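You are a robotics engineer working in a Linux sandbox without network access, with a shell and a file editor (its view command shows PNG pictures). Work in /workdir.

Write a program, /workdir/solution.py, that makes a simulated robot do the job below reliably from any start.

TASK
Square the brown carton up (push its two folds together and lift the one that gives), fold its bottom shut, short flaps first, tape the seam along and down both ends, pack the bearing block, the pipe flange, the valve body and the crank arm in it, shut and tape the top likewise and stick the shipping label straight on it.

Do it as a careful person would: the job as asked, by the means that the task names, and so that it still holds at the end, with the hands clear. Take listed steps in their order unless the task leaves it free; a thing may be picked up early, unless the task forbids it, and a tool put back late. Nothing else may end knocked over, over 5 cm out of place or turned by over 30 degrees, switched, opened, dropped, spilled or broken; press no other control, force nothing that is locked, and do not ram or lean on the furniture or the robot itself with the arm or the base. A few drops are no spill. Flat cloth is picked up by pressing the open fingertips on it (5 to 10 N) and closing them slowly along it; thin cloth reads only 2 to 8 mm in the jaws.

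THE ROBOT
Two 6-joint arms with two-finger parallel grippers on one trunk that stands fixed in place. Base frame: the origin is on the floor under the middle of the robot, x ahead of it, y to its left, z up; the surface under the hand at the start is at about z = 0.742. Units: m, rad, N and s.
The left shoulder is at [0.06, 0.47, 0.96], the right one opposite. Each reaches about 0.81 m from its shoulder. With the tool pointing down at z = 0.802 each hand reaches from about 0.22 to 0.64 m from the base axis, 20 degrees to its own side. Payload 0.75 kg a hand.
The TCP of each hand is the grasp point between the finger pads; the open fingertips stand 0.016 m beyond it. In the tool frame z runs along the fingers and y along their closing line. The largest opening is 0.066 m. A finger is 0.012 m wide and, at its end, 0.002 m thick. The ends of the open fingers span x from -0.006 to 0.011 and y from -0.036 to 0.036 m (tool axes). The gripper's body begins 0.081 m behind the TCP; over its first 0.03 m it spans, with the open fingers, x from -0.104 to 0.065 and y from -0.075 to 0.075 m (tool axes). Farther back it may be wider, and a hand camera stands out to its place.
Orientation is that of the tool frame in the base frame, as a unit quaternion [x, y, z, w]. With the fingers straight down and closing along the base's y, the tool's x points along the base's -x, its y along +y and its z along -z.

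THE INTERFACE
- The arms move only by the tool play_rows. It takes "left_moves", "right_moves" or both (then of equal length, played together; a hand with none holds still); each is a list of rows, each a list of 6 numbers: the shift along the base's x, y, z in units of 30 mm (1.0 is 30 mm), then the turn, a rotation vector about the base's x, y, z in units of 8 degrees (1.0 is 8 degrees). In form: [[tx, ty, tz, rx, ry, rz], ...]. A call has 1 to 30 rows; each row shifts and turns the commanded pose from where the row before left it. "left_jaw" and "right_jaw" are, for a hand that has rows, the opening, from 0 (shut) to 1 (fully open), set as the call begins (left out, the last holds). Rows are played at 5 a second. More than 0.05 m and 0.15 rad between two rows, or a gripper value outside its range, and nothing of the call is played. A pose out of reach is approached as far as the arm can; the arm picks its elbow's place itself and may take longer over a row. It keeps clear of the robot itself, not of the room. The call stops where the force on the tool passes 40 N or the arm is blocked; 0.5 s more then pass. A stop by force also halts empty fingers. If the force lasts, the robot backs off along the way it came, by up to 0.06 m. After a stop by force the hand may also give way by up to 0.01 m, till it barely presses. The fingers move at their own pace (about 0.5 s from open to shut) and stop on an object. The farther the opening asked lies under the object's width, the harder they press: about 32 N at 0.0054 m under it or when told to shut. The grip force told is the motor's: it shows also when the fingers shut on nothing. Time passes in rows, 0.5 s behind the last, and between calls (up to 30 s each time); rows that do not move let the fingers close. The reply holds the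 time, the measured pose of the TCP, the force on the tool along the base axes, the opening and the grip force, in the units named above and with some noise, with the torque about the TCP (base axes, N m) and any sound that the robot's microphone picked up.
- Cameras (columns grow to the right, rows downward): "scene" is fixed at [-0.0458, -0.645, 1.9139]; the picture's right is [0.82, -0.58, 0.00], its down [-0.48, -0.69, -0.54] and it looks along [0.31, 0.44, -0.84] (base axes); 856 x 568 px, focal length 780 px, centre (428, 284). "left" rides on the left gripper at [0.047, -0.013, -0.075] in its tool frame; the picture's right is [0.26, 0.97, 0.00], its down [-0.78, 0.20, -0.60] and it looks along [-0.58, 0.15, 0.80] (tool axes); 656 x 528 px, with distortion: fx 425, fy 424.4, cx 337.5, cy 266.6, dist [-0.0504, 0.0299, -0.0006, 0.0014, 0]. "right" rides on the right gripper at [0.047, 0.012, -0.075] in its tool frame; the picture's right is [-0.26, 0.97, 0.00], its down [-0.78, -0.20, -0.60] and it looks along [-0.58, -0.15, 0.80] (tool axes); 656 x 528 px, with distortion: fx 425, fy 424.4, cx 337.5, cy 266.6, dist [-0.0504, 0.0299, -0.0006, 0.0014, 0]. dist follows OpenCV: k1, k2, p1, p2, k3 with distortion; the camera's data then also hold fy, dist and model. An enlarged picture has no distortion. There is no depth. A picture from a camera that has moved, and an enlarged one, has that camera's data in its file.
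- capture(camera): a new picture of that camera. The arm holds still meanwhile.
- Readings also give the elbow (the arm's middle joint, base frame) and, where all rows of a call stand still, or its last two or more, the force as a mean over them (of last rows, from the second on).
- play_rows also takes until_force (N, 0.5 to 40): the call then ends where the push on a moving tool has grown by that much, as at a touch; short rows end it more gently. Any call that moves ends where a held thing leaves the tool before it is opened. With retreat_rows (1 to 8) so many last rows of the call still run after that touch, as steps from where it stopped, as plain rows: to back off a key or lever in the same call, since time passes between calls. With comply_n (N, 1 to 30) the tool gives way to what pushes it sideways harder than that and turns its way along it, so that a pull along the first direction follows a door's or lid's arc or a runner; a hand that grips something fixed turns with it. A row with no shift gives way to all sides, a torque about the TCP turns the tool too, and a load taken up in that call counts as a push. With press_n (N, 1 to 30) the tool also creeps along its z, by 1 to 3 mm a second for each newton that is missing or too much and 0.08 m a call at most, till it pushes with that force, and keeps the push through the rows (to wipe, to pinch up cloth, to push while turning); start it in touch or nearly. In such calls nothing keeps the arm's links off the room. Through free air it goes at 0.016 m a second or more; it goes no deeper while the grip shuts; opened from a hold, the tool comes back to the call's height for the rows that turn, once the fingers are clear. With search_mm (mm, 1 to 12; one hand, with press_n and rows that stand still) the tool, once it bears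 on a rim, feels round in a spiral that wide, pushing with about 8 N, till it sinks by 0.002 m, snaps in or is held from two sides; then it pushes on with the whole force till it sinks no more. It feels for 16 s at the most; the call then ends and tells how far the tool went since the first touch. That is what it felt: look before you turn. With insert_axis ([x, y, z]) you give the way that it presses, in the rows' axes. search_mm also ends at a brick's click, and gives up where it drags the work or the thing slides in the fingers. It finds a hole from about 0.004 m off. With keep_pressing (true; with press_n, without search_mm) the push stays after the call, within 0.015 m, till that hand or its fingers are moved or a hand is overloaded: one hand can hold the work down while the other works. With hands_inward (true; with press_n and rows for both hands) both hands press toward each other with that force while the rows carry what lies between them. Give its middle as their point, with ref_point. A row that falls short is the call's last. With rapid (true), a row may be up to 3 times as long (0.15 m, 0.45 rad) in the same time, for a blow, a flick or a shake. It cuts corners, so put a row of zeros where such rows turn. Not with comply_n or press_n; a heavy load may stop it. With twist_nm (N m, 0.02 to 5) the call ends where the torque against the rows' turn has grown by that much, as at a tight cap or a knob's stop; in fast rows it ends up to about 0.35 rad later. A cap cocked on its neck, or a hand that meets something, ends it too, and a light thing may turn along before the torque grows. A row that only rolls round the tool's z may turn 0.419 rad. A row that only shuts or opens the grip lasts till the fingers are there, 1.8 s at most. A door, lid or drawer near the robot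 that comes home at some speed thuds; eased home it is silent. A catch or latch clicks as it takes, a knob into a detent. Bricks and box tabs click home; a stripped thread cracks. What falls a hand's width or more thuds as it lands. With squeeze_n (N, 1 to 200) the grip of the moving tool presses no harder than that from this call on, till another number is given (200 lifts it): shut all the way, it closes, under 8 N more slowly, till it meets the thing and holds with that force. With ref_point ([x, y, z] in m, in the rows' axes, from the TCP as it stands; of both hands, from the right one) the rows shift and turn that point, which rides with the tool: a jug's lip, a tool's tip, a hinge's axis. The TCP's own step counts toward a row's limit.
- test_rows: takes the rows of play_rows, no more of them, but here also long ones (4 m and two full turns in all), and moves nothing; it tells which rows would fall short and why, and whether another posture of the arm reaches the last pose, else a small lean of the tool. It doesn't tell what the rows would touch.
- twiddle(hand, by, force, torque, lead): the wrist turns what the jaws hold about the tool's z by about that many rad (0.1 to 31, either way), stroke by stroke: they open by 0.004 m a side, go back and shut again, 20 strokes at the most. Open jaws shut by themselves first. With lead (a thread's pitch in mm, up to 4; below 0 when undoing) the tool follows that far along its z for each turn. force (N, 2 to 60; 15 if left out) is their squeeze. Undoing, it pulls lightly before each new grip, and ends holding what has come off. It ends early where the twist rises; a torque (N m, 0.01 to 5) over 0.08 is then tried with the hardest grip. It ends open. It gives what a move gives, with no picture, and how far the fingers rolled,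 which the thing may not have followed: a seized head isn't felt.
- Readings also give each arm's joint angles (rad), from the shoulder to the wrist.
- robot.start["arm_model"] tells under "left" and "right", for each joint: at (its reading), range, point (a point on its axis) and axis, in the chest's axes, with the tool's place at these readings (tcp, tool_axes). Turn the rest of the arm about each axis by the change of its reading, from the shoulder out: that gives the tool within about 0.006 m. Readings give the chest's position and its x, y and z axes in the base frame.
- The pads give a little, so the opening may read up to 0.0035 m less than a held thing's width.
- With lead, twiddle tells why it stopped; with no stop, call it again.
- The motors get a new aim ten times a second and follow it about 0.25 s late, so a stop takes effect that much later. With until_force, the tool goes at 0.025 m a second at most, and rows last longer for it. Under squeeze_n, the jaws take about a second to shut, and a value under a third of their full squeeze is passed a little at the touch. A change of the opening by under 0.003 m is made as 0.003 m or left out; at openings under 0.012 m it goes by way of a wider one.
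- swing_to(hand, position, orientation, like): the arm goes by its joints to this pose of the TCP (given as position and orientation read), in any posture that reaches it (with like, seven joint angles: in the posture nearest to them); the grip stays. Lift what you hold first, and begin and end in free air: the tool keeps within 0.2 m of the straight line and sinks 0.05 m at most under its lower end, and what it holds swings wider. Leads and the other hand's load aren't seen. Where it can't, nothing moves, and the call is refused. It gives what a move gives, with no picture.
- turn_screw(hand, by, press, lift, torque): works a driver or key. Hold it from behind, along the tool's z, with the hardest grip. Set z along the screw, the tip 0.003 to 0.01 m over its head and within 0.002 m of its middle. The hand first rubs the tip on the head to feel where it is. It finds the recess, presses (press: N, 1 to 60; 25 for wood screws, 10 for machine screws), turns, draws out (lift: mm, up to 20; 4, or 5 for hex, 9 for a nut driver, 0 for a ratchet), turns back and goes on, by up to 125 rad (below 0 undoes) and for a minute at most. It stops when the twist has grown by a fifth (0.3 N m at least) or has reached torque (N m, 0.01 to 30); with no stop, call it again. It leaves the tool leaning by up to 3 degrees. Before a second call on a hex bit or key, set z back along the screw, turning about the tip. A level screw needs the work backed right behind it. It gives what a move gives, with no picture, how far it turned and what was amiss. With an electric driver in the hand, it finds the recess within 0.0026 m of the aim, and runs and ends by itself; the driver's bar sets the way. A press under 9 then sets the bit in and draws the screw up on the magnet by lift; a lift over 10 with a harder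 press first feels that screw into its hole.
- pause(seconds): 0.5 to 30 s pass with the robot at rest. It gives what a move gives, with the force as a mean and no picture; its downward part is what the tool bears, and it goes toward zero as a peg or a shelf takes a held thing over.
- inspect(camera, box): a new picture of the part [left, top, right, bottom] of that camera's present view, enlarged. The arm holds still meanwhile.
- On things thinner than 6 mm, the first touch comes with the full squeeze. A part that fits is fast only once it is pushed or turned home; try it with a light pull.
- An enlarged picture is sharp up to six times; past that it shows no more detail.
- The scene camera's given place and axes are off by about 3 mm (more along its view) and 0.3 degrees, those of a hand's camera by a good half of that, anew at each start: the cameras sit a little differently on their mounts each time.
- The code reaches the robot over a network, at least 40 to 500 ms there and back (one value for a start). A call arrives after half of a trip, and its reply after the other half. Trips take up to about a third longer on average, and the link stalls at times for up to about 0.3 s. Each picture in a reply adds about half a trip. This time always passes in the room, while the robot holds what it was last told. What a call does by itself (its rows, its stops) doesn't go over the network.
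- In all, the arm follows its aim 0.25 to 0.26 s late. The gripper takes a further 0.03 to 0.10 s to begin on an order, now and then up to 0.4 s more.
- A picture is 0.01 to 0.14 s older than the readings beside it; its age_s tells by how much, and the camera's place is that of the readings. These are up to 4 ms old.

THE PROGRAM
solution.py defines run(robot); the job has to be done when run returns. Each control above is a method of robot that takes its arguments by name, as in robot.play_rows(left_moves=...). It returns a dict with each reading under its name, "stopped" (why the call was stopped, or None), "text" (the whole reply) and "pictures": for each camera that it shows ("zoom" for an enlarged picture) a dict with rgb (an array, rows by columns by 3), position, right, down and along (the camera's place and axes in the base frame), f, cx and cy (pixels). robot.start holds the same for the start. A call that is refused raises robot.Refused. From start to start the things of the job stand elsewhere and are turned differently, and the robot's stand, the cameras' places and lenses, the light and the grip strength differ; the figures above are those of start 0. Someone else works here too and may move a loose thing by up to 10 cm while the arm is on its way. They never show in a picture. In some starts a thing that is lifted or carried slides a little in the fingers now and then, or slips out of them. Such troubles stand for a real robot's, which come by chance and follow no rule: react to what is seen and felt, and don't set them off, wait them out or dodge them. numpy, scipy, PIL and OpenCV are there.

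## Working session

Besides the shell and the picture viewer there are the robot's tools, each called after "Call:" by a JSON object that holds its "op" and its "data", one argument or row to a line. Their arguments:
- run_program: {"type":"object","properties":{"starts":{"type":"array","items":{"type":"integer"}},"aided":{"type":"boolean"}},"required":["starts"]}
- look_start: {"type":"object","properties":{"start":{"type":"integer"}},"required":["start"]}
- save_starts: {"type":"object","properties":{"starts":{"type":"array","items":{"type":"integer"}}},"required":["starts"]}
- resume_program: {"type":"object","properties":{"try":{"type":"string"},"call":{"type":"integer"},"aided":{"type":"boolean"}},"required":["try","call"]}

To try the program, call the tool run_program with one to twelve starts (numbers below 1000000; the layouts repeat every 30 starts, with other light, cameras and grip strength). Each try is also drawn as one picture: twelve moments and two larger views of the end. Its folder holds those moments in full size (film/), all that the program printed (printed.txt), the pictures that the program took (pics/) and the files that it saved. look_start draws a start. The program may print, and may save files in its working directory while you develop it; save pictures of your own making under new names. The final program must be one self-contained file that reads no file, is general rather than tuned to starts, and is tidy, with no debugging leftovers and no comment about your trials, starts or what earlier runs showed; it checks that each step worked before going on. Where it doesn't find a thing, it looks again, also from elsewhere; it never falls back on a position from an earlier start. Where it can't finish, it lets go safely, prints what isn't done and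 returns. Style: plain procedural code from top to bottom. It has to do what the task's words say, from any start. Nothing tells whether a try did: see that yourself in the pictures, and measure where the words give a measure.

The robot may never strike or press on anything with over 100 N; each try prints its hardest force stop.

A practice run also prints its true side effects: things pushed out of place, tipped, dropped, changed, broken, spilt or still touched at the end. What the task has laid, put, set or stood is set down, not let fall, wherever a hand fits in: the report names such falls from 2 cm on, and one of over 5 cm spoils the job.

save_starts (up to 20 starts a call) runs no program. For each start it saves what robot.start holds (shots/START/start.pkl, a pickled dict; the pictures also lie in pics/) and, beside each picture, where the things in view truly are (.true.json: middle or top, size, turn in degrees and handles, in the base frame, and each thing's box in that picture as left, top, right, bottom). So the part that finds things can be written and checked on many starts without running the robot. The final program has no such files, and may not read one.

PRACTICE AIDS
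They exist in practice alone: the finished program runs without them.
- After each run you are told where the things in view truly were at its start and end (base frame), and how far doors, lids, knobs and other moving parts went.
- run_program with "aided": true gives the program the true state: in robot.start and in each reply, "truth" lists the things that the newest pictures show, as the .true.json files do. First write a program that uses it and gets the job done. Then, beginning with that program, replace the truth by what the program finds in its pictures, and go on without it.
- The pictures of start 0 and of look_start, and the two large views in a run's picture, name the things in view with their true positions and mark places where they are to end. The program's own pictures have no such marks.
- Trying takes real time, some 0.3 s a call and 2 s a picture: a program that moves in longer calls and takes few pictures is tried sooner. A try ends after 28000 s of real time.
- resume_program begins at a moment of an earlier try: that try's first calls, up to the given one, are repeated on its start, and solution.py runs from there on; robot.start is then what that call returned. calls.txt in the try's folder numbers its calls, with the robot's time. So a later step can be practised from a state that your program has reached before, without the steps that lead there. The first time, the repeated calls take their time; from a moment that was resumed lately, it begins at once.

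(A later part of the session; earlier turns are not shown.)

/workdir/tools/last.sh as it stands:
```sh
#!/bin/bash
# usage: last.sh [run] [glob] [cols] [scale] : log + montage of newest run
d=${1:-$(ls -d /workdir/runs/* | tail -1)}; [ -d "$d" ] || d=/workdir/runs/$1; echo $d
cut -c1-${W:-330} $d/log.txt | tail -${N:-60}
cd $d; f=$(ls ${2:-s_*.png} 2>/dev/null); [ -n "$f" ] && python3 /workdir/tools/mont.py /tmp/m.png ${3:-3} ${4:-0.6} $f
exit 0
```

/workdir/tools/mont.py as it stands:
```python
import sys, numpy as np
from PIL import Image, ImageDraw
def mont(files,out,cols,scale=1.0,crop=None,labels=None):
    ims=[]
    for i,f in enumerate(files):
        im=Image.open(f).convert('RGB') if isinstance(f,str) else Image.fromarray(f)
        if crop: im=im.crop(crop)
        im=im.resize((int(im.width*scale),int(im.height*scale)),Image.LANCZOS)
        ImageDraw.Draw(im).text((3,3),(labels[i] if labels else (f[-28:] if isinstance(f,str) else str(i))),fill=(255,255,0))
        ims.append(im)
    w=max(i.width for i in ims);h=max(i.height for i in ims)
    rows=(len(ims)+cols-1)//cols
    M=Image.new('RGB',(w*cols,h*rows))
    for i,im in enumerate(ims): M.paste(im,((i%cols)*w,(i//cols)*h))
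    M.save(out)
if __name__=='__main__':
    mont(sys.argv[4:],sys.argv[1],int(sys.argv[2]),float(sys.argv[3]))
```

```bash
cd /workdir; N=110 W=200 tools/last.sh "" 's_*.png' 4 0.55
```

```text
/workdir/runs/074_start8
carton fit [0.3839, -0.0353] 71.4078 88.3025 [] 0.9943
spot tape gun [0.5258, -0.3913, -0.1815] 0.7867 1.0
raise 0.4702
== saved gun call 614 t 879.2
grip [1.6312, 0.207, 2.5443] [0.1692, 1.3541, -0.3] 37.6458 [[2.3, 341, 104], [1.4, 338, 113], [3.6, 326, 101]]
    [[[0.565, -0.101, 0.932], -119.0, 88]] [0.571, -0.1005, 0.928] [0.2602, -0.4491, 0.2496] [-1.0524, -5.8437, -24.6257]
r -125 -60 L0 P 1.7 -0.0 0.0 lag 1 -0 -0
r -121 -60 L0 P 1.7 -0.2 0.0 lag 4 -2 -1
r -125 -48 L0 P 1.7 -0.2 1.0 lag -1 -0 -3 rip
r -125 -37 L-1 P 1.7 -0.4 0.5 lag -0 -2 -0
r -125 -26 L-1 P 1.7 -0.7 0.5 lag -0 -2 0
r -125 -15 L-2 P 1.7 -0.7 0.6 lag -0 -1 -1
r -125 -4 L-3 P 1.7 -0.5 0.4 lag -5 3 -6
r -120 1 L-3 P 1.5 -0.3 -0.6 lag -3 2 -3
r -120 6 L-3 P 1.2 -0.4 -1.3 lag -3 -1 2
r -120 11 L-3 P 1.0 -0.5 -0.9 lag -7 -1 3
r -120 15 L-3 P 0.8 -0.5 -0.1 lag -3 0 -0
r -107 13 L-3 P 0.5 -0.3 -1.5 lag -6 2 3
r -89 9 L-3 P 0.4 -0.3 -5.0 lag 0 -0 0 snap, rip
r -76 9 L-3 P 0.4 -0.4 -5.0 lag 1 -1 0
r -63 9 L-3 P 0.5 -0.5 -5.0 lag -1 -0 0 rip
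r -50 9 L-3 P 0.5 -0.4 -5.0 lag -1 0 -0 rip
r -38 9 L-3 P 0.4 -0.4 -5.0 lag 1 0 0 rip
r -25 9 L-3 P 0.4 -0.4 -5.0 lag 1 -0 -0
r -12 9 L-3 P 0.5 -0.4 -5.0 lag 0 -0 0 rip
r 0 9 L-3 P 0.5 -0.5 -5.0 lag -0 -1 -0 rip
    [[[0.417, -0.055, 1.002], 0.0, 91]] [0.4228, -0.0544, 1.0001] [-0.7658, -0.543, -0.1143] [-1.0524, -5.8437, -24.6257]
grip [-0.3132, 0.2051, -0.4221] [0.1172, 0.8433, 0.0021] 36.8024 [[1.1, 337, 112], [0.8, 329, 113], [2.1, 322, 112]]
r 18 9 L-4 P 0.5 -0.5 -5.0 lag -1 0 -0
r 30 9 L-6 P 0.4 -0.6 -5.0 lag -1 -1 -0 rip
r 42 9 L-7 P 0.4 -0.7 -5.0 lag 0 -1 -0 rip
r 54 9 L-9 P 0.4 -0.8 -5.0 lag 0 -1 -0
r 67 9 L-10 P 0.4 -0.8 -5.0 lag -2 0 -0 rip
r 79 10 L-12 P 0.2 -0.7 -5.0 lag -1 0 -0 rip
r 91 10 L-14 P 0.1 -0.7 -5.0 lag 1 -0 -0
r 93 10 L-22 P -0.0 -0.8 -4.0 lag -3 -0 -1 rip
r 97 9 L-31 P -0.0 -0.6 -3.8 lag -1 1 -2
r 100 9 L-40 P -0.0 -0.5 -3.9 lag -1 1 -2
r 103 9 L-48 P -0.0 -0.2 -4.2 lag -1 3 -3
r 106 8 L-57 P -0.0 0.2 -4.5 lag -2 3 -1
r 109 8 L-66 P -0.0 0.4 -4.5 lag -2 2 1
r 118 7 L-66 P 0.0 0.3 -3.9 lag 0 -1 0
r 125 2 L-66 P 0.0 -0.2 -3.0 lag -6 -5 15
r 127 -4 L-66 P -0.7 -0.6 0.8 lag -2 -4 -1
    [[[0.145, 0.028, 0.945], -17.0, 92]] [0.1535, 0.0281, 0.9458] [3.658, 3.2822, -0.5178] [-1.0524, -5.8437, -24.6257]
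r 129 -16 L-66 P -2.0 -0.8 0.5 lag 1 -2 -9
r 129 -29 L-66 P -2.0 -1.0 -1.0 lag 1 -3 -4
r 128 -42 L-66 P -2.0 -1.0 -1.7 lag 1 -3 0
r 127 -54 L-66 P -2.0 -1.0 -1.7 lag 1 -2 -0
    [[[0.149, 0.032, 0.894], -19.0, 90]] [0.1587, 0.0332, 0.896] [-0.9717, 2.2191, -1.6569] [-1.0524, -5.8437, -24.6257]
r 127 -54 L-56 P -2.0 -1.0 -1.7 lag 1 -2 2
r 127 -54 L-51 P -2.0 -1.0 -1.7 lag 2 -4 3
r 127 -54 L-46 P -2.0 -1.0 -1.7 lag 3 -3 2
r 127 -54 L-41 P -2.0 -1.0 -1.7 lag 3 -4 1 snap
r 162 -54 L-41 P 0.0 -1.0 0.0 lag 3 -2 -1
    [[[0.197, -0.007, 1.045], -22.0, 88]] [0.2067, -0.0063, 1.0456] [-0.7502, -1.6177, -1.4184] [-1.0524, -5.8437, -24.6257]
== saved cut call 680 t 964.4
grip [1.0985, 0.0103, -0.485] [0.0709, -12.9432, 0.0314] 49.7457 [[-12.7, 446, 151], [-12.9, 444, 152], [-12.4, 449, 151]]
lay 0.4367
laid [-0.6047, 0.5879, -1.0659, 0.9272, 0.1266, -0.6845]
    [[[0.525, -0.39, 0.77], -11.0, 1]] [0.5226, -0.3915, 0.731] [-0.6047, 0.5879, -1.0659] [-1.0524, -5.8437, -24.6257]
carton fit [0.379, -0.0259] 70.7741 88.6719 [] 0.8786
== saved taped call 696 t 994.8
```

View /tmp/m.png

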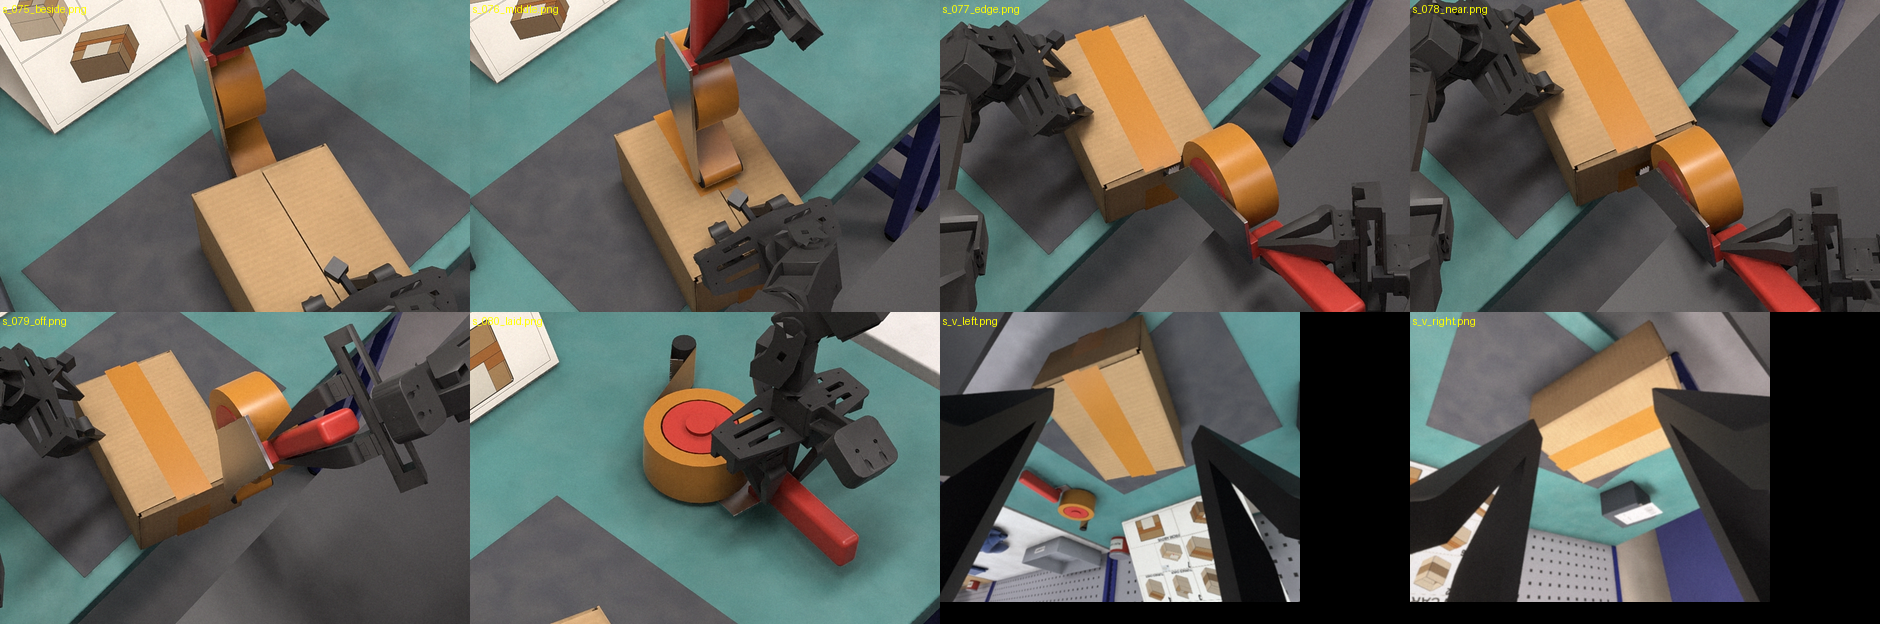

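```bash
cd /workdir; wc -l src/*.py; cat src/gun.py; cat solution.py
```

```text
   276 src/carton.py
    96 src/dev.py
    44 src/dev0.py
   182 src/flaps.py
   126 src/geom.py
   242 src/gun.py
   375 src/motion.py
   116 src/parts.py
   178 src/square.py
    93 src/survey.py
   152 src/things.py
   312 src/vision.py
  2192 total
from parts import *

# ---------------------------------------------------------------- the tape gun

# The gun's frame lies in the middle of its outline: x from the handle to the roller, z out of the hub.
ROLLER, GUN_NOSE, GUN_PINCH, GUN_MIDDLE = vec(0.1415, -0.050, 0.0), vec(0.150, -0.045, -0.029), vec(-0.046, -0.018, -0.018), vec(0.025, -0.005, -0.003)
GUN_WEIGHT, ROLLER_RADIUS, HANDLE_WIDTH, DROOP = 3.0, 0.012, 0.023, 39 * DEG
GUN_HANDLE = np.array([block(vec(-0.1535, -0.029, -0.016) + cut, vec(-0.024, -0.007, 0.016) - cut)
                       for cut in (0.004 * (1 - unit(way)) for way in BOX_CORNERS[1:7])])
GUN_ROLL = np.array([at(pose((0.0355, 0.0092, 0), rz(k * 15 * DEG)), block((-0.054, -0.0071, -0.024), (0.054, 0.0071, 0.024))) for k in range(12)])


def gun_grip(droop):
    """The tool in the gun's frame, once the gun has swung down about the fingertips by this much."""
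    return tip_pose(GUN_PINCH, ry(-droop) @ axes(-EZ, -EY))


def droop_of(grip):
    return np.arctan2(grip[0, 2], -grip[2, 2])


def lying_gun(S):
    return shifted(S["things"]["tape gun"], -GUN_NOSE[2] * EZ)


def within_wrist(G, about, more=0.0):
    """The lying gun, turned about one of its points as far as the wrist's roll needs, and more."""
    roll = arm_solutions("right", G @ gun_grip(0))[0][5]
    return G @ turned(np.eye(4), EZ * np.sign(roll) * (max(0.0, abs(roll) - 161 * DEG) + more), about)


def raised_gun(G, pitch):
    """The gun with its handle raised and its nose on the bench, drawn back to where the arm reaches it well."""
    gun = turned(np.eye(4), EY * pitch, GUN_NOSE)
    return G @ shifted(gun, EX * (GUN_PINCH - at(gun, GUN_PINCH) - max(0.0, G[0, 3] - 0.47) * pitch ** 2 / 1.2))


def fit_grip(S, guess):
    """The tool in the gun's frame as the hand's camera shows it, or None where the gun isn't in the jaws."""
    if not holds(S, "right", HANDLE_WIDTH):
        return None
    view, T = look(S, "right"), tool(S, "right")
    view["hidden"][:] = 0

    def grip(x):
        return turned(shifted(guess, x[:3]), x[3:], at(guess, TIP) + x[:3])

    def model(x):
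        return [("red", at(T @ inv(grip(x)), solids)) for solids in (GUN_HANDLE, GUN_ROLL)]

    fits = [fit_outlines(S, model, vec(0, 0, 0, 0, swing, 0), (0.01, 0.0007, 0.005, 0.01, 0.15, 0.01), [view], (40, 28, 18, 12, 8, 5)) for swing in (0, -0.2, 0.2)]
    x, _, counts = max(fits, key=lambda fit: fit[2][0, 1])
    note("grip", x[:3] * 1000, x[3:] / DEG, droop_of(grip(x)) / DEG, [(round(f[0][4] / DEG, 1), *f[2][0].tolist()) for f in fits])
    show_fit([view], model(x))
    return grip(x) if counts[0, 1] > 60 else guess


def carry_gun(S, grip):
    S["grip"], S["point"]["right"], S["load"]["right"] = grip, at(inv(grip), ROLLER), (at(inv(grip), GUN_MIDDLE), GUN_WEIGHT)


def let_go_of_gun(S):
    S["grip"], S["point"]["right"], S["load"]["right"], S["push"]["right"] = None, TIP, (TIP, 0.0), np.zeros(3)
    set_jaw(S, "right", 0.05, squeeze_n=200)
    go(S, "right", eased("right", shifted(S["aim"]["right"], 0.10 * EZ)), step=0.02)


def take_gun(S):
    """Pinch the handle lightly and raise it, so that the gun swings in the jaws; then grip hard and lift it by standing it on its nose."""
    for _ in range(4):
        find_thing(S, "tape gun", 0.34)
        G = lying_gun(S)
        T = within_wrist(G, GUN_PINCH) @ gun_grip(0)
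        travel(S, right=shifted(T, 0.07 * EZ), jaws={"right": 0.055}, floor=0.85)
        go(S, "right", shifted(T, 0.035 * EZ), step=0.015)
        settle(S, "right")
        if not go(S, "right", T, step=0.012):
            settle(S, "right", tries=2)
            set_jaw(S, "right", 0.0, 7, squeeze_n=20)
        if holds(S, "right", HANDLE_WIDTH):
            poses = [raised_gun(within_wrist(G, GUN_PINCH, s * 12 * DEG), s * 62 * DEG) @ gun_grip(min(s * 62 * DEG, DROOP))
                     for s in np.linspace(0, 1, 10)[1:]]
            note("raise", ease("right", poses)[0])
            S["load"]["right"] = (TIP, 0.7 * GUN_WEIGHT)
            go(S, "right", poses[:5], step=0.012)
            peek(S, "swung")
            set_jaw(S, "right", 0.0, 2, squeeze_n=200)
            go(S, "right", poses[5:], step=0.015)
            peek(S, "stood")
            carry_gun(S, gun_grip(DROOP))
            if not go(S, "right", shifted(poses[-1], 0.05 * EZ), step=0.015) and holds(S, "right", HANDLE_WIDTH):
                return
        let_go_of_gun(S)
    raise Trouble("the tape gun doesn't stay in the hand")


def lay_gun_down(S):
    """The nose comes down first; then the handle, which swings back in the jaws."""
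    G, S["push"]["right"] = within_wrist(lying_gun(S), GUN_PINCH), np.zeros(3)
    travel(S, right=eased("right", shifted(raised_gun(G, 62 * DEG) @ S["grip"], 0.09 * EZ)), floor=1.05)
    rest(S)
    grip = check_grip(S)
    poses = [raised_gun(G, s * 55 * DEG) @ turned(grip, EY * droop_of(grip) * max(0.0, 1 - s / 0.7), at(grip, TIP)) for s in np.linspace(1, 0, 8)]
    note("lay", ease("right", poses)[0])
    go(S, "right", shifted(poses[0], 0.03 * EZ), step=0.02)
    settle(S, "right", within=0.004)
    peek(S, "nose")
    go(S, "right", poses[0], step=0.01)
    S["load"]["right"] = (TIP, 0.5 * GUN_WEIGHT)
    go(S, "right", poses[1:-1], step=0.012)
    S["load"]["right"] = (TIP, 0.0)
    go(S, "right", [poses[-1]] * 3, step=0.008)
    note("laid", lag(S, "right") * 1000)
    peek(S, "laid")
    let_go_of_gun(S)


# ---------------------------------------------------------------- taping

END, NEAR_LEAN = LENGTH / 2 + BOARD, -66


def seam_frame(box):
    """Frame on the middle of the shut carton's top, with x along the seam towards the robot."""
    return pose((*box["place"][:2], middle_frame(box)[2, 3] + HALF_LONG + BOARD / 2), rz(box["place"][2] + np.pi / 2))


def heard(S, sound):
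    return any(sound in line for line in S["reply"]["text"].split("\n") if line.startswith("heard"))


def roller_at(S, run):
    """Where the roller is by the joints: along the seam, beside it and over the top."""
    return at(inv(run["frame"]), at(tool(S, "right"), S["point"]["right"]))


def taping_pose(S, run, place, lean):
    """The tool with the roller at a place in the seam's frame and the handle trailing by the lean; the roller's free end bears first."""
    R = rot(np.cross(EY, run["normal"]) * 2.5 * DEG) @ np.column_stack([-EZ, -EX, EY]) @ rz(-lean * DEG)
    return run["frame"] @ pose(place - R @ ROLLER, R) @ S["grip"]


def check_grip(S):
    grip = fit_grip(S, S["grip"])
    if grip is None:
        raise Trouble("the tape gun has slipped out of the hand")
    carry_gun(S, grip)
    return grip


def roll_to(S, run, place, lean, push):
    """Aim the roller at a place with a push, both in the seam's frame; a side push keeps it on the seam. Returns how far it stays behind."""
    S["push"]["right"] = run["frame"][:3, :3] @ (push + run["aside"] * EY)
    if go(S, "right", taping_pose(S, run, place, lean), step=0.007, turn=0.05):
        raise Trouble("the tape gun is blocked")
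    behind = place - roller_at(S, run)
    run["aside"] = np.clip(run["aside"] + 100 * behind[1], -1.0, 1.0)
    note("r %d %d L%d P %.1f %.1f %.1f lag %.0f %.0f %.0f" % (*place[::2] * 1000, lean, push[0], run["aside"], push[2], *behind * 1000), *[l[7:22] for l in S["reply"]["text"].split("\n") if l.startswith("heard")])
    return behind


def roll_on(S, run, normal, press, until, leans):
    """Roll on over a face till the given place, bearing on it with a set force and pulling as hard as the tape needs."""
    ahead, run["normal"] = np.cross(normal, EY), normal
    place = roller_at(S, run) * vec(1, 0, 1)
    count = max(1, int(np.ceil((until - place @ ahead) / 0.013)))
    step = (until - place @ ahead) / count * ahead
    for lean in np.linspace(*leans, count + 1)[1:]:
        behind = roll_to(S, run, place + step, lean, press * normal + run["drag"] * ahead)
        place = place + step - 0.6 * np.clip(behind @ normal, -0.008, 0.008) * normal
        run["drag"] = np.clip(run["drag"] + (90 if ahead[0] else 180) * behind @ ahead, -2.0 * abs(ahead[2]), 7.0)


def round_far_edge(S, run):
    """The light push rolls the roller over the edge as it rises; then it bears on the top."""
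    along, run["normal"] = roller_at(S, run)[0], EX - EZ
    for height, push in ((0.001, (1.5, 0, 0)), (0.006, (1.2, 0, 0)), (0.011, (1.0, 0, 0)), (0.015, (0.8, 0, 0))):
        behind = roll_to(S, run, vec(along, 0, height), -3, vec(*push) + run["drag"] * EZ)
        run["drag"] = np.clip(run["drag"] + 250 * behind[2], -2.0, 5.0)
    run["normal"], run["drag"] = -EZ, 0.4
    roll_to(S, run, vec(0.006 - END, 0, 0.013), -3, 0.5 * EX - 1.5 * EZ)


def round_near_edge(S, run):
    """Bring the handle down ahead, with the roller at the height of the top and barely bearing; then sink over the edge."""
    start, press = roller_at(S, run), 4.0
    for share in np.linspace(0, 1, 7)[1:]:
        behind = roll_to(S, run, vec(start[0] + share * (END - 0.004 - start[0]), 0, start[2] - 0.002 * share), -14 + share * (NEAR_LEAN + 14), -press * EZ)
        press = np.clip(press - 0.4 - 300 * behind[2], 0.5, 4.5)
    for place, push in (((0.005, 0, 0.009), (0, 0, 0)), ((0.012, 0, 0.004), (0, 0, 0)), ((0.014, 0, -0.003), (-0.7, 0, 0.5))):
        behind = roll_to(S, run, vec(*place) + (END, 0, start[2] - ROLLER_RADIUS), NEAR_LEAN, vec(*push) - press * EZ)
        press, run["normal"] = np.clip(press - 0.4 - 200 * behind[2], -1.0, 3.0), -EX - EZ
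    run["drag"] = press


def hold_beside_seam(S, frame):
    """The left hand gets out of the gun's way and holds the carton down by its left flap."""
    poses = [frame @ tip_pose(vec(-0.02, -0.056, 0), axes(vec(-np.sin(tilt) * np.sin(skew), np.sin(tilt) * np.cos(skew), -np.cos(tilt)), sense * EX))
             for tilt in (35 * DEG, 45 * DEG) for skew in (0, 20 * DEG) for sense in (1, -1)]
    T = best_of(poses, lambda T: ease("left", [T])[0] / 0.7)[0]
    start, S["push"]["left"] = S["aim"]["left"], np.zeros(3)
    go(S, "left", [shifted(start, frame[:3, :3] @ away) for away in ((0, 0, 0), (0.02, 0, 0.03), (0.03, -0.11, 0.03))], step=0.015)
    travel(S, left=shifted(T, frame[:3, :3] @ (0, -0.04, 0.03)), floor=frame[2, 3] + 0.03, jaws={"left": JAW})
    go(S, "left", shifted(T, 0.012 * EZ))
    settle(S, "left")
    S["push"]["left"] = -11 * EZ
    go(S, "left", T, step=0.003)


def lay_tape(S, box):
    """Up the far wall, along the seam and down the near wall, where tipping the gun cuts the tape."""
    run, start = {"frame": seam_frame(box), "normal": EX, "drag": 1.0, "aside": 0.0}, vec(-END - 0.035, 0, -0.060)
    travel(S, right=taping_pose(S, run, vec(start[0], 0.08, 0.035), 0), floor=run["frame"][2, 3] + 0.2)
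    rest(S)
    check_grip(S)
    go(S, "right", [taping_pose(S, run, start * vec(1, 0, 0), 0), taping_pose(S, run, start, 0)], step=0.015)
    settle(S, "right")
    peek(S, "beside")
    go(S, "right", taping_pose(S, run, start + 0.017 * EX, 0), step=0.005)
    for ahead in (0.023, 0.027):
        roll_to(S, run, start + ahead * EX, 0, 1.7 * EX)
    roll_on(S, run, EX, 1.7, -0.004, (0, -3))
    round_far_edge(S, run)
    roll_on(S, run, -EZ, 5.0, 0.0, (-3, -3))
    peek(S, "middle")
    hold_beside_seam(S, run["frame"])
    check_grip(S)
    roll_on(S, run, -EZ, 5.0, END - 0.022, (-3, -14))
    round_near_edge(S, run)
    peek(S, "edge")
    roll_on(S, run, -EX, 2.0, 0.055, (NEAR_LEAN, NEAR_LEAN))
    peek(S, "near")
    place = roller_at(S, run) * vec(1, 0, 1)
    for lean in range(-56, -20, 5):
        roll_to(S, run, place, lean, -2.0 * EX - run["drag"] * EZ)
        if heard(S, "snap"):
            break
    roll_to(S, run, place + 0.035 * EX, lean, np.zeros(3))
    S["push"]["left"] = np.zeros(3)
    move(S, [S["aim"]["left"], shifted(S["aim"]["left"], run["frame"][:3, :3] @ (0, -0.03, 0.04))],
         [S["aim"]["right"], taping_pose(S, run, vec(0.15, 0.03, 0.05), -30)], step=0.015)
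    peek(S, "off")
import sys; sys.path[:0]=['/workdir/src','/workdir/tools']
from gun import *
from dev import *
import gun
hook()
def run(robot):
    S=load(robot,'069_start8','long')
    box=S['box']
    def pk(S,tag):
        if tag in('swung','stood','nose'): return
        rr=snap(S,tag,c=at(tool(S,'right'),S['point']['right'])+0.03*EZ,r=0.14);g=[t for t in rr['truth'] if 'gun' in t['name']]
        L('   ',[(t['centre'],t['yaw'],t['tilt']) for t in g],(tool(S,'right')@inv(S['grip']))[:3,3] if S.get('grip') is not None else '',lag(S,'right')[:3]*1000,S['bias']['right'][:3]*1000)
    gun.peek=pk
    import dev; dev.angles=lambda *a:None
    box=find_carton(S,with_flaps(box,90,*WALLS),hands=['right'])
    take_gun(S)
    save(S,'gun')
    lay_tape(S,box)
    save(S,'cut')
    lay_gun_down(S)
    box=find_carton(S,box)
    save(S,'taped')
    for h in HANDS: keep_view(look(S,h),h)
    F=seam_frame(box)
    travel(S,right=viewing_pose('right',at(F,(-.11,0,-.04)),0.27,leaning(15*DEG,100*DEG,0)),floor=.95);rest(S);keep_view(look(S,'right'),'far')
```

```bash
cd /workdir; cat src/motion.py
```

```text
from vision import *

# ---------------------------------------------------------------- moving

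JAW = 0.066
TIP = vec(0.004, 0, 0.016)
STIFFNESS = vec(48, 200, 200, 70, 37, 10)
HAND_HULL = np.vstack([block((-0.002, -0.036, 0.016), (0.010, 0.036, 0.016))[::2], block((-0.040, -0.076, -0.110), (0.035, 0.076, -0.075)),
                       block((-0.110, -0.030, -0.135), (0.065, 0.030, -0.075))])
STICKING = vec(0.28, 0.56, 0.46, 0.15, 0.10, 0.28) * DEG
ELBOW_WEIGHT, WRIST_WEIGHT, HAND_WEIGHT = 3.5, 4.1, 2.8


class Trouble(Exception):
    """A step that can't be finished."""


def note(*a):
    pass


def begin(robot):
    S = {"robot": robot, "reply": robot.start, "errors": np.zeros(len(ERRORS_SPREAD)), "errors cov": np.diag(ERRORS_SPREAD ** 2),
         "order": {}, "aim": {}, "joints": {}, "heading": {}, "push": {}, "pushing": {}, "bias": {},
         "point": {hand: TIP for hand in HANDS}, "load": {hand: (TIP, 0.0) for hand in HANDS},
         "things": {}, "solids": {}, "packed": [], "grip": None}
    for hand in HANDS:
        resume_from_here(S, hand)
    return S


def read_pose(S, hand):
    reply = S["reply"]
    return pose(reply[hand + "_position"], Rotation.from_quat(reply[hand + "_orientation"]).as_matrix())


def offsets(S, hand):
    return S["errors"][ERRORS_AT[hand]:ERRORS_AT[hand] + 6]


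def tool(S, hand):
    """Where the tool truly is."""
    q = read_joints(S["reply"], hand)
    return arm_chain(hand, q + offsets(S, hand))[0] @ inv(arm_chain(hand, q)[0]) @ read_pose(S, hand)


def tip(S, hand):
    return at(tool(S, hand), TIP)


def tip_pose(p, R):
    return pose(p - R @ TIP, R)


def width(S, hand):
    return S["reply"][hand + "_grip_width"]


def resume_from_here(S, hand):
    S["aim"][hand] = tool(S, hand)
    S["joints"][hand] = read_joints(S["reply"], hand) + offsets(S, hand)
    S["heading"][hand], S["bias"][hand] = np.zeros(6), np.zeros(6)
    S["push"][hand] = S["pushing"][hand] = np.zeros(3)
    S["order"][hand] = orders_for(S, hand, [S["aim"][hand]])[0][0]


def joints_for(hand, T, near):
    found = [near + wrap(q - near) for q in arm_solutions(hand, T)]
    return min(found, key=lambda q: np.abs(q - near)[3:].sum()) if found else near


def ease(hand, poses):
    """How well inside its reach and its joints' ranges the arm can keep along the poses (1 is well), and its first joint angles."""
    margin = min(1.0, (0.602 - max(reach(hand, T) for T in poses)) / 0.05)
    best = (min(margin, 0.0) - 9, None)
    for first in arm_solutions(hand, poses[0]):
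        qs = [first]
        for T in poses[1:]:
            qs.append(joints_for(hand, T, qs[-1]))
        qs = np.array(qs)
        room = np.minimum(qs - JOINT_LOW, JOINT_HIGH - qs).min(0) / (vec(20, 12, 20, 35, 20, 35) * DEG)
        straight = np.abs(qs[:, 4]).min() / (25 * DEG)
        best = max(best, (min(margin, room.min(), straight) - 0.01 * np.abs(qs[:, [3, 5]]).mean(), first), key=lambda b: b[0])
    return best


def blend_push(S, hand, share):
    return S["pushing"][hand] + share * (S["push"][hand] - S["pushing"][hand])


def orders_for(S, hand, path):
    """The poses to command so that the tool truly follows the path: each soft joint is led by its friction and by what it bears."""
    q, heading, bias, orders = S["joints"][hand], S["heading"][hand], S["bias"][hand], []
    middle, weight = S["load"][hand]
    for T in path:
        q, before = joints_for(hand, T, q), q
        heading = np.clip(heading + (q - before) / (0.25 * STICKING), -1, 1)
        model, points, dirs = arm_chain(hand, q)
        torques = np.cross(dirs, at(T, S["point"][hand]) - points) @ blend_push(S, hand, (len(orders) + 1) / len(path))
        for place, newton, joints in ((points[2], ELBOW_WEIGHT, 2), (points[3], WRIST_WEIGHT, 3), (at(T, -0.1 * EZ), HAND_WEIGHT, 6), (at(T, middle), weight, 6)):
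            torques[:joints] += newton * np.cross(dirs, place - points)[:joints, 2]
        led = q - offsets(S, hand) + torques / STIFFNESS + STICKING * vec(1, (1 + abs(torques[1])) / 4, 1, 1, 1, 1) * heading
        order = arm_chain(hand, led)[0] @ inv(model) @ T
        orders.append((pose(order[:3, 3] + bias[:3], order[:3, :3] @ rot(bias[3:])), q, heading))
    return orders


def follow(S, left=None, right=None, jaws=None, **options):
    """Play paths of true tool poses, one pose to a row. Returns why they were cut short, or None."""
    paths = {hand: list(path) for hand, path in zip(HANDS, (left, right)) if path is not None}
    count = max(len(path) for path in paths.values())
    paths = {hand: path + path[-1:] * (count - len(path)) for hand, path in paths.items()}
    done = 0
    while done < count:
        orders = {hand: orders_for(S, hand, path[done:done + 30]) for hand, path in paths.items()}
        rows, used = {hand: [] for hand in paths}, 0
        for k in range(min(30, count - done)):
            gaps = [gap(S["order"][hand], orders[hand][k][0]) for hand in paths]
            parts = min(30, max(1, *(int(np.ceil(max(d / 0.048, a / 0.145))) for d, a in gaps)))
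            if len(rows[next(iter(paths))]) + parts > 30:
                break
            for hand in paths:
                A, (B, S["joints"][hand], S["heading"][hand]) = S["order"][hand], orders[hand][k]
                row = np.concatenate([(B[:3, 3] - A[:3, 3]) / 0.03, rotvec(B[:3, :3] @ A[:3, :3].T) / (8 * DEG)]) / parts
                rows[hand] += [row.tolist()] * parts
                S["order"][hand], S["aim"][hand] = B, paths[hand][done + k]
            used += 1
        call = dict(options)
        for hand in paths:
            call[hand + "_moves"] = rows[hand]
            if jaws and hand in jaws and done == 0:
                call[hand + "_jaw"] = float(np.clip(jaws[hand] / JAW, 0, 1))
        S["reply"] = S["robot"].play_rows(**call)
        done += used
        S["pushing"].update({hand: S["push"][hand] for hand in paths})
        for hand in paths:
            measured = read_joints(S["reply"], hand) + offsets(S, hand)
            if np.abs(measured - S["joints"][hand]).max() > 1.0:
                note("posture differs", hand, measured / DEG, S["joints"][hand] / DEG)
                S["joints"][hand] = joints_for(hand, S["aim"][hand], measured)
        if S["reply"]["stopped"]:
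            note("stopped", S["reply"]["stopped"][:70], [(hand, tip(S, hand), lag(S, hand)[:3] * 1000, read_joints(S["reply"], hand) / DEG, S["reply"][hand + "_contact_force"]) for hand in paths])
            for hand in HANDS:
                resume_from_here(S, hand)
            return S["reply"]["stopped"]
    return None


def move(S, left=None, right=None, step=0.035, turn=0.14, **options):
    """Straight lines through one pose or a list of poses for each hand; lists are walked side by side."""
    goals = {hand: [g] if isinstance(g, np.ndarray) else list(g) for hand, g in zip(HANDS, (left, right)) if g is not None}
    paths, last = {hand: [] for hand in goals}, dict(S["aim"])
    for k in range(max(len(g) for g in goals.values())):
        ahead = {hand: g[min(k, len(g) - 1)] for hand, g in goals.items()}
        count = max(1, *(int(np.ceil(max(np.divide(gap(last[hand], T), (step, turn))) - 1e-6)) for hand, T in ahead.items()))
        for hand, T in ahead.items():
            paths[hand] += [blend(last[hand], T, (i + 1) / count) for i in range(count)]
            last[hand] = T
    return follow(S, **paths, **options)


def hull(T):
    return at(T, HAND_HULL)


def hand_solids(opening):
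    """The two fingers, then the rest of the hand, in the tool's frame."""
    finger = np.where(BOX_CORNERS[:, 2:] > 0, block((-0.002, 0, 0), (0.010, 0.003, 0.016)), block((-0.032, 0, -0.045), (0.028, 0.024, 0)))
    side = [finger + (0, opening / 2, 0), block((-0.032, opening / 2, -0.081), (0.028, opening / 2 + 0.028, -0.045))]
    return np.array([part * vec(1, s, 1) for part in side for s in (1, -1)] + [
        block((-0.040, -0.076, -0.111), (0.035, 0.076, -0.079)), block((0.030, -0.030, -0.095), (0.066, 0.030, -0.062)),
        block((-0.112, -0.030, -0.137), (-0.040, 0.030, -0.086)), block((-0.036, -0.036, -0.230), (0.036, 0.036, -0.111))])


def clearance(ours, theirs):
    """The least distance between two sets of blocks, a little short if anything; negative where they overlap."""
    edges = np.vstack([(s[:, [1, 2, 4]] - s[:, :1]).reshape(-1, 3) for s in (ours, theirs)])
    edges /= np.linalg.norm(edges, axis=1, keepdims=True) * np.where(edges @ (0.9, 0.3, 0.1) < 0, -1, 1)[:, None]
    edges = edges[np.unique(np.round(edges, 1) @ (441, 21, 1), return_index=True)[1]]
    i, j = np.triu_indices(len(edges), 1)
    ways = np.vstack([edges, np.cross(edges[i], edges[j]), edges[i] + edges[j], edges[i] - edges[j]])
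    ways /= np.maximum(np.linalg.norm(ways, axis=1, keepdims=True), 1e-9)
    a, b = ours @ ways.T, theirs @ ways.T
    return np.maximum(a.min(1)[:, None] - b.max(1)[None], b.min(1)[None] - a.max(1)[:, None]).max(2).min()


def best_of(options, *ratings):
    """The option whose worst rating is the best, and that rating; the cheaper ratings come first, ties go to the earlier option."""
    best = (None, -np.inf)
    for option in options:
        score = 1.0
        for rating in ratings:
            score = min(score, rating(option))
            if score <= best[1]:
                break
        else:
            best = (option, score)
            if score >= 0.95:
                break
    return best


def climb(starts, spread, *ratings, rounds=260):
    """Improve the worst rating of the best few starts by random steps; returns the best numbers and their rating."""
    random, spread = np.random.default_rng(0), np.asarray(spread, float)

    def rate(x, beaten=-np.inf):
        scores = []
        for rating in ratings:
            scores += np.minimum(np.atleast_1d(rating(x)), 1.5).tolist()
            if min(scores) <= beaten:
                break
        return -0.1 * np.logaddexp.reduce(-10 * np.array(scores))

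    best = (-np.inf, None)
    for score, x in sorted(((rate(x), x) for x in starts), key=lambda found: -found[0])[:4]:
        for k in range(rounds):
            if score > 1.0:
                return x, score
            other = x + spread * random.normal(size=len(x)) * (random.random(len(x)) < 0.5) * (1 - 0.8 * k / rounds)
            score, x = max((score, x), (rate(other, score), other), key=lambda found: found[0])
        best = max(best, (score, x), key=lambda found: found[0])
        if score > 0.7:
            break
    return best[1], best[0]


def free_path(S, hand, T, floor):
    """From the aim to T: the wrist goes straight, or over a hump to keep the hand above the floor, and its joints turn evenly."""
    q0, q = S["joints"][hand], arm_solutions(hand, T)[0]
    a, b = (P[:3, 3] - HAND_LENGTH * P[:3, 2] for P in (S["aim"][hand], T))
    count = int(np.ceil(max(np.linalg.norm(b - a) / 0.035 + abs(q - q0)[3:5].sum() / 0.25, abs(q - q0)[3:].sum() / 0.13, 2)))
    first, last = hull(S["aim"][hand])[:, 2].min(), hull(T)[:, 2].min()
    path = []
    for s in np.arange(1, count) / count:
        wrist, P = a + s * (b - a), None
        for _ in range(2):
            if P is not None:
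                wrist = wrist + EZ * max(0.0, min(floor, first + 0.6 * s, last + 0.6 * (1 - s)) - hull(P)[:, 2].min())
            out = wrist - shoulder(hand)
            wrist = shoulder(hand) + unit(out) * min(np.linalg.norm(out), 0.60)
            arm = arm_solutions(hand, pose(wrist + HAND_LENGTH * EZ))[0]
            P = arm_chain(hand, np.concatenate([arm[:3], (q0 + s * (q - q0))[3:]]))[0]
        path.append(P)
    return path + [T]


def travel(S, left=None, right=None, floor=0.86, **options):
    """Through free air to the first of the poses that each hand is to take, in the posture that suits them all."""
    paths = {}
    for hand, goal in zip(HANDS, (left, right)):
        if goal is not None:
            poses = [goal] if isinstance(goal, np.ndarray) else goal
            if not arm_solutions(hand, poses[0]):
                raise Trouble("the %s hand can't reach its work" % hand)
            paths[hand] = free_path(S, hand, poses[0], floor)
    return follow(S, **paths, **options)


def go(S, hand, goal, jaw=None, **options):
    return move(S, **{hand: goal}, jaws=None if jaw is None else {hand: jaw}, **options)


def set_jaw(S, hand, opening, rows=3, **options):
    follow(S, **{hand: [S["aim"][hand]] * rows}, jaws={hand: opening}, **options)
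    return width(S, hand)


def lag(S, hand):
    """How far the tool is from its aim: shift and turn."""
    A, T = S["aim"][hand], tool(S, hand)
    return np.concatenate([A[:3, 3] - T[:3, 3], rotvec(A[:3, :3] @ T[:3, :3].T)])


def settle(S, *hands, within=0.002, tries=3):
    """In free air, take out what the soft joints leave between the aim and the tool."""
    for _ in range(tries):
        off = [hand for hand in hands if np.linalg.norm(lag(S, hand)[:3]) > within or np.linalg.norm(lag(S, hand)[3:]) > 0.03]
        if not off:
            return
        for hand in off:
            miss = joints_for(hand, tool(S, hand), S["joints"][hand]) - S["joints"][hand]
            S["heading"][hand] = np.clip(S["heading"][hand] - miss / (0.25 * STICKING) * (np.abs(miss) > 0.12 * DEG), -1, 1)
            limit = np.repeat([0.045, 0.16], 3)
            behind = np.concatenate([lag(S, hand)[:3], lag(S, hand)[3:] @ S["aim"][hand][:3, :3]])
            S["bias"][hand] = np.clip(S["bias"][hand] + 0.8 * behind, -limit, limit)
        follow(S, **{hand: [S["aim"][hand]] for hand in off})


def feel(S, hand, way, limit, step=0.002, behind=0.0035):
    """Creep along a way till the tool stays behind its aim. Returns whether it met something."""
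    start, before = S["aim"][hand], lag(S, hand)[:3] @ way
    for distance in np.arange(step, limit + step / 2, step):
        if follow(S, **{hand: [shifted(start, distance * way)]}) or lag(S, hand)[:3] @ way - before > behind:
            return True
    return False


def strongest_push(S, hand, way):
    """The most that the soft joints give along a way before the arm counts as blocked."""
    model, points, dirs = arm_chain(hand, S["joints"][hand])
    J = np.cross(dirs, model[:3, 3] - points)
    return 0.056 / np.linalg.norm(J.T @ (J @ way / STIFFNESS))


def point_lag(S, hand):
    return at(S["aim"][hand], S["point"][hand]) - at(tool(S, hand), S["point"][hand])


def missing_force(S, hand, behind=None):
    """The further push that would bring a lagging tool to its aim."""
    model, points, dirs = arm_chain(hand, S["joints"][hand])
    J = np.cross(dirs, at(model, S["point"][hand]) - points)
    return np.linalg.solve(J.T @ (J / STIFFNESS[:, None]) + 0.0015 * np.eye(3), point_lag(S, hand) if behind is None else behind)


def bear_along(S, steps, most=6.0, step=0.008):
    """Take each hand through its (pose, expected push) steps; what it lags is made up for by pushing harder, up to a limit."""
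    extra = {hand: np.zeros(3) for hand in steps}
    for k in range(len(next(iter(steps.values())))):
        for hand in steps:
            S["push"][hand] = steps[hand][k][1] + extra[hand]
        if move(S, **{hand: steps[hand][k][0] for hand in steps}, step=step):
            return False
        for hand in steps:
            note("bear", hand, k, S["push"][hand], lag(S, hand)[:3] * 1000)
            extra[hand] = extra[hand] + 0.8 * missing_force(S, hand)
            extra[hand] *= min(1.0, most / max(np.linalg.norm(extra[hand]), 1e-9))
    return True


def rest(S, seconds=0.5):
    S["reply"] = S["robot"].pause(seconds=seconds)


def look(S, camera):
    return make_view(S, camera, S["robot"].capture(camera=camera)["pictures"][camera], S["reply"])


def look_closely(S, points):
    """An enlarged picture of the scene camera round these points."""
    picture = S["scene"]
    h, w = picture["rgb"].shape[:2]
    uv = project(picture, points)
    size = min(max(np.ptp(uv[:, 0]) / w, np.ptp(uv[:, 1]) / h, 1 / 6) * vec(w, h), vec(w, h), key=lambda s: s[0])
    corner = np.clip((uv.min(0) + uv.max(0) - size) / 2, 0, vec(w, h) - size)
    box = [int(round(v)) for v in (*corner, *(corner + size))]
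    return make_view(S, "scene", S["robot"].inspect(camera="scene", box=box)["pictures"]["zoom"], S["reply"])


def leaning(tilt, towards, closing):
    """Tool axes with the fingers down, leant by tilt so that they point towards a bearing, closing along another."""
    z = vec(np.sin(tilt) * np.cos(towards), np.sin(tilt) * np.sin(towards), -np.cos(tilt))
    lean = rot(unit(np.cross(-EZ, z)) * abs(tilt))
    return lean @ axes(-EZ, vec(np.cos(closing), np.sin(closing), 0))


def eased(hand, T, limit=0.575):
    """The pose, leant about the fingertips towards the shoulder as far as the arm's reach needs."""
    for _ in range(40):
        if reach(hand, T) > limit:
            T = turned(T, unit(np.cross(T[:3, 2], at(T, TIP) - shoulder(hand))) * DEG, at(T, TIP))
    return T


def parked(hand):
    return pose((0.27, 0.40 * SIDE[hand], 1.0), axes(-EZ, EY))


def peek(*a, **k):
    pass


def show_fit(*a, **k):
    pass
```

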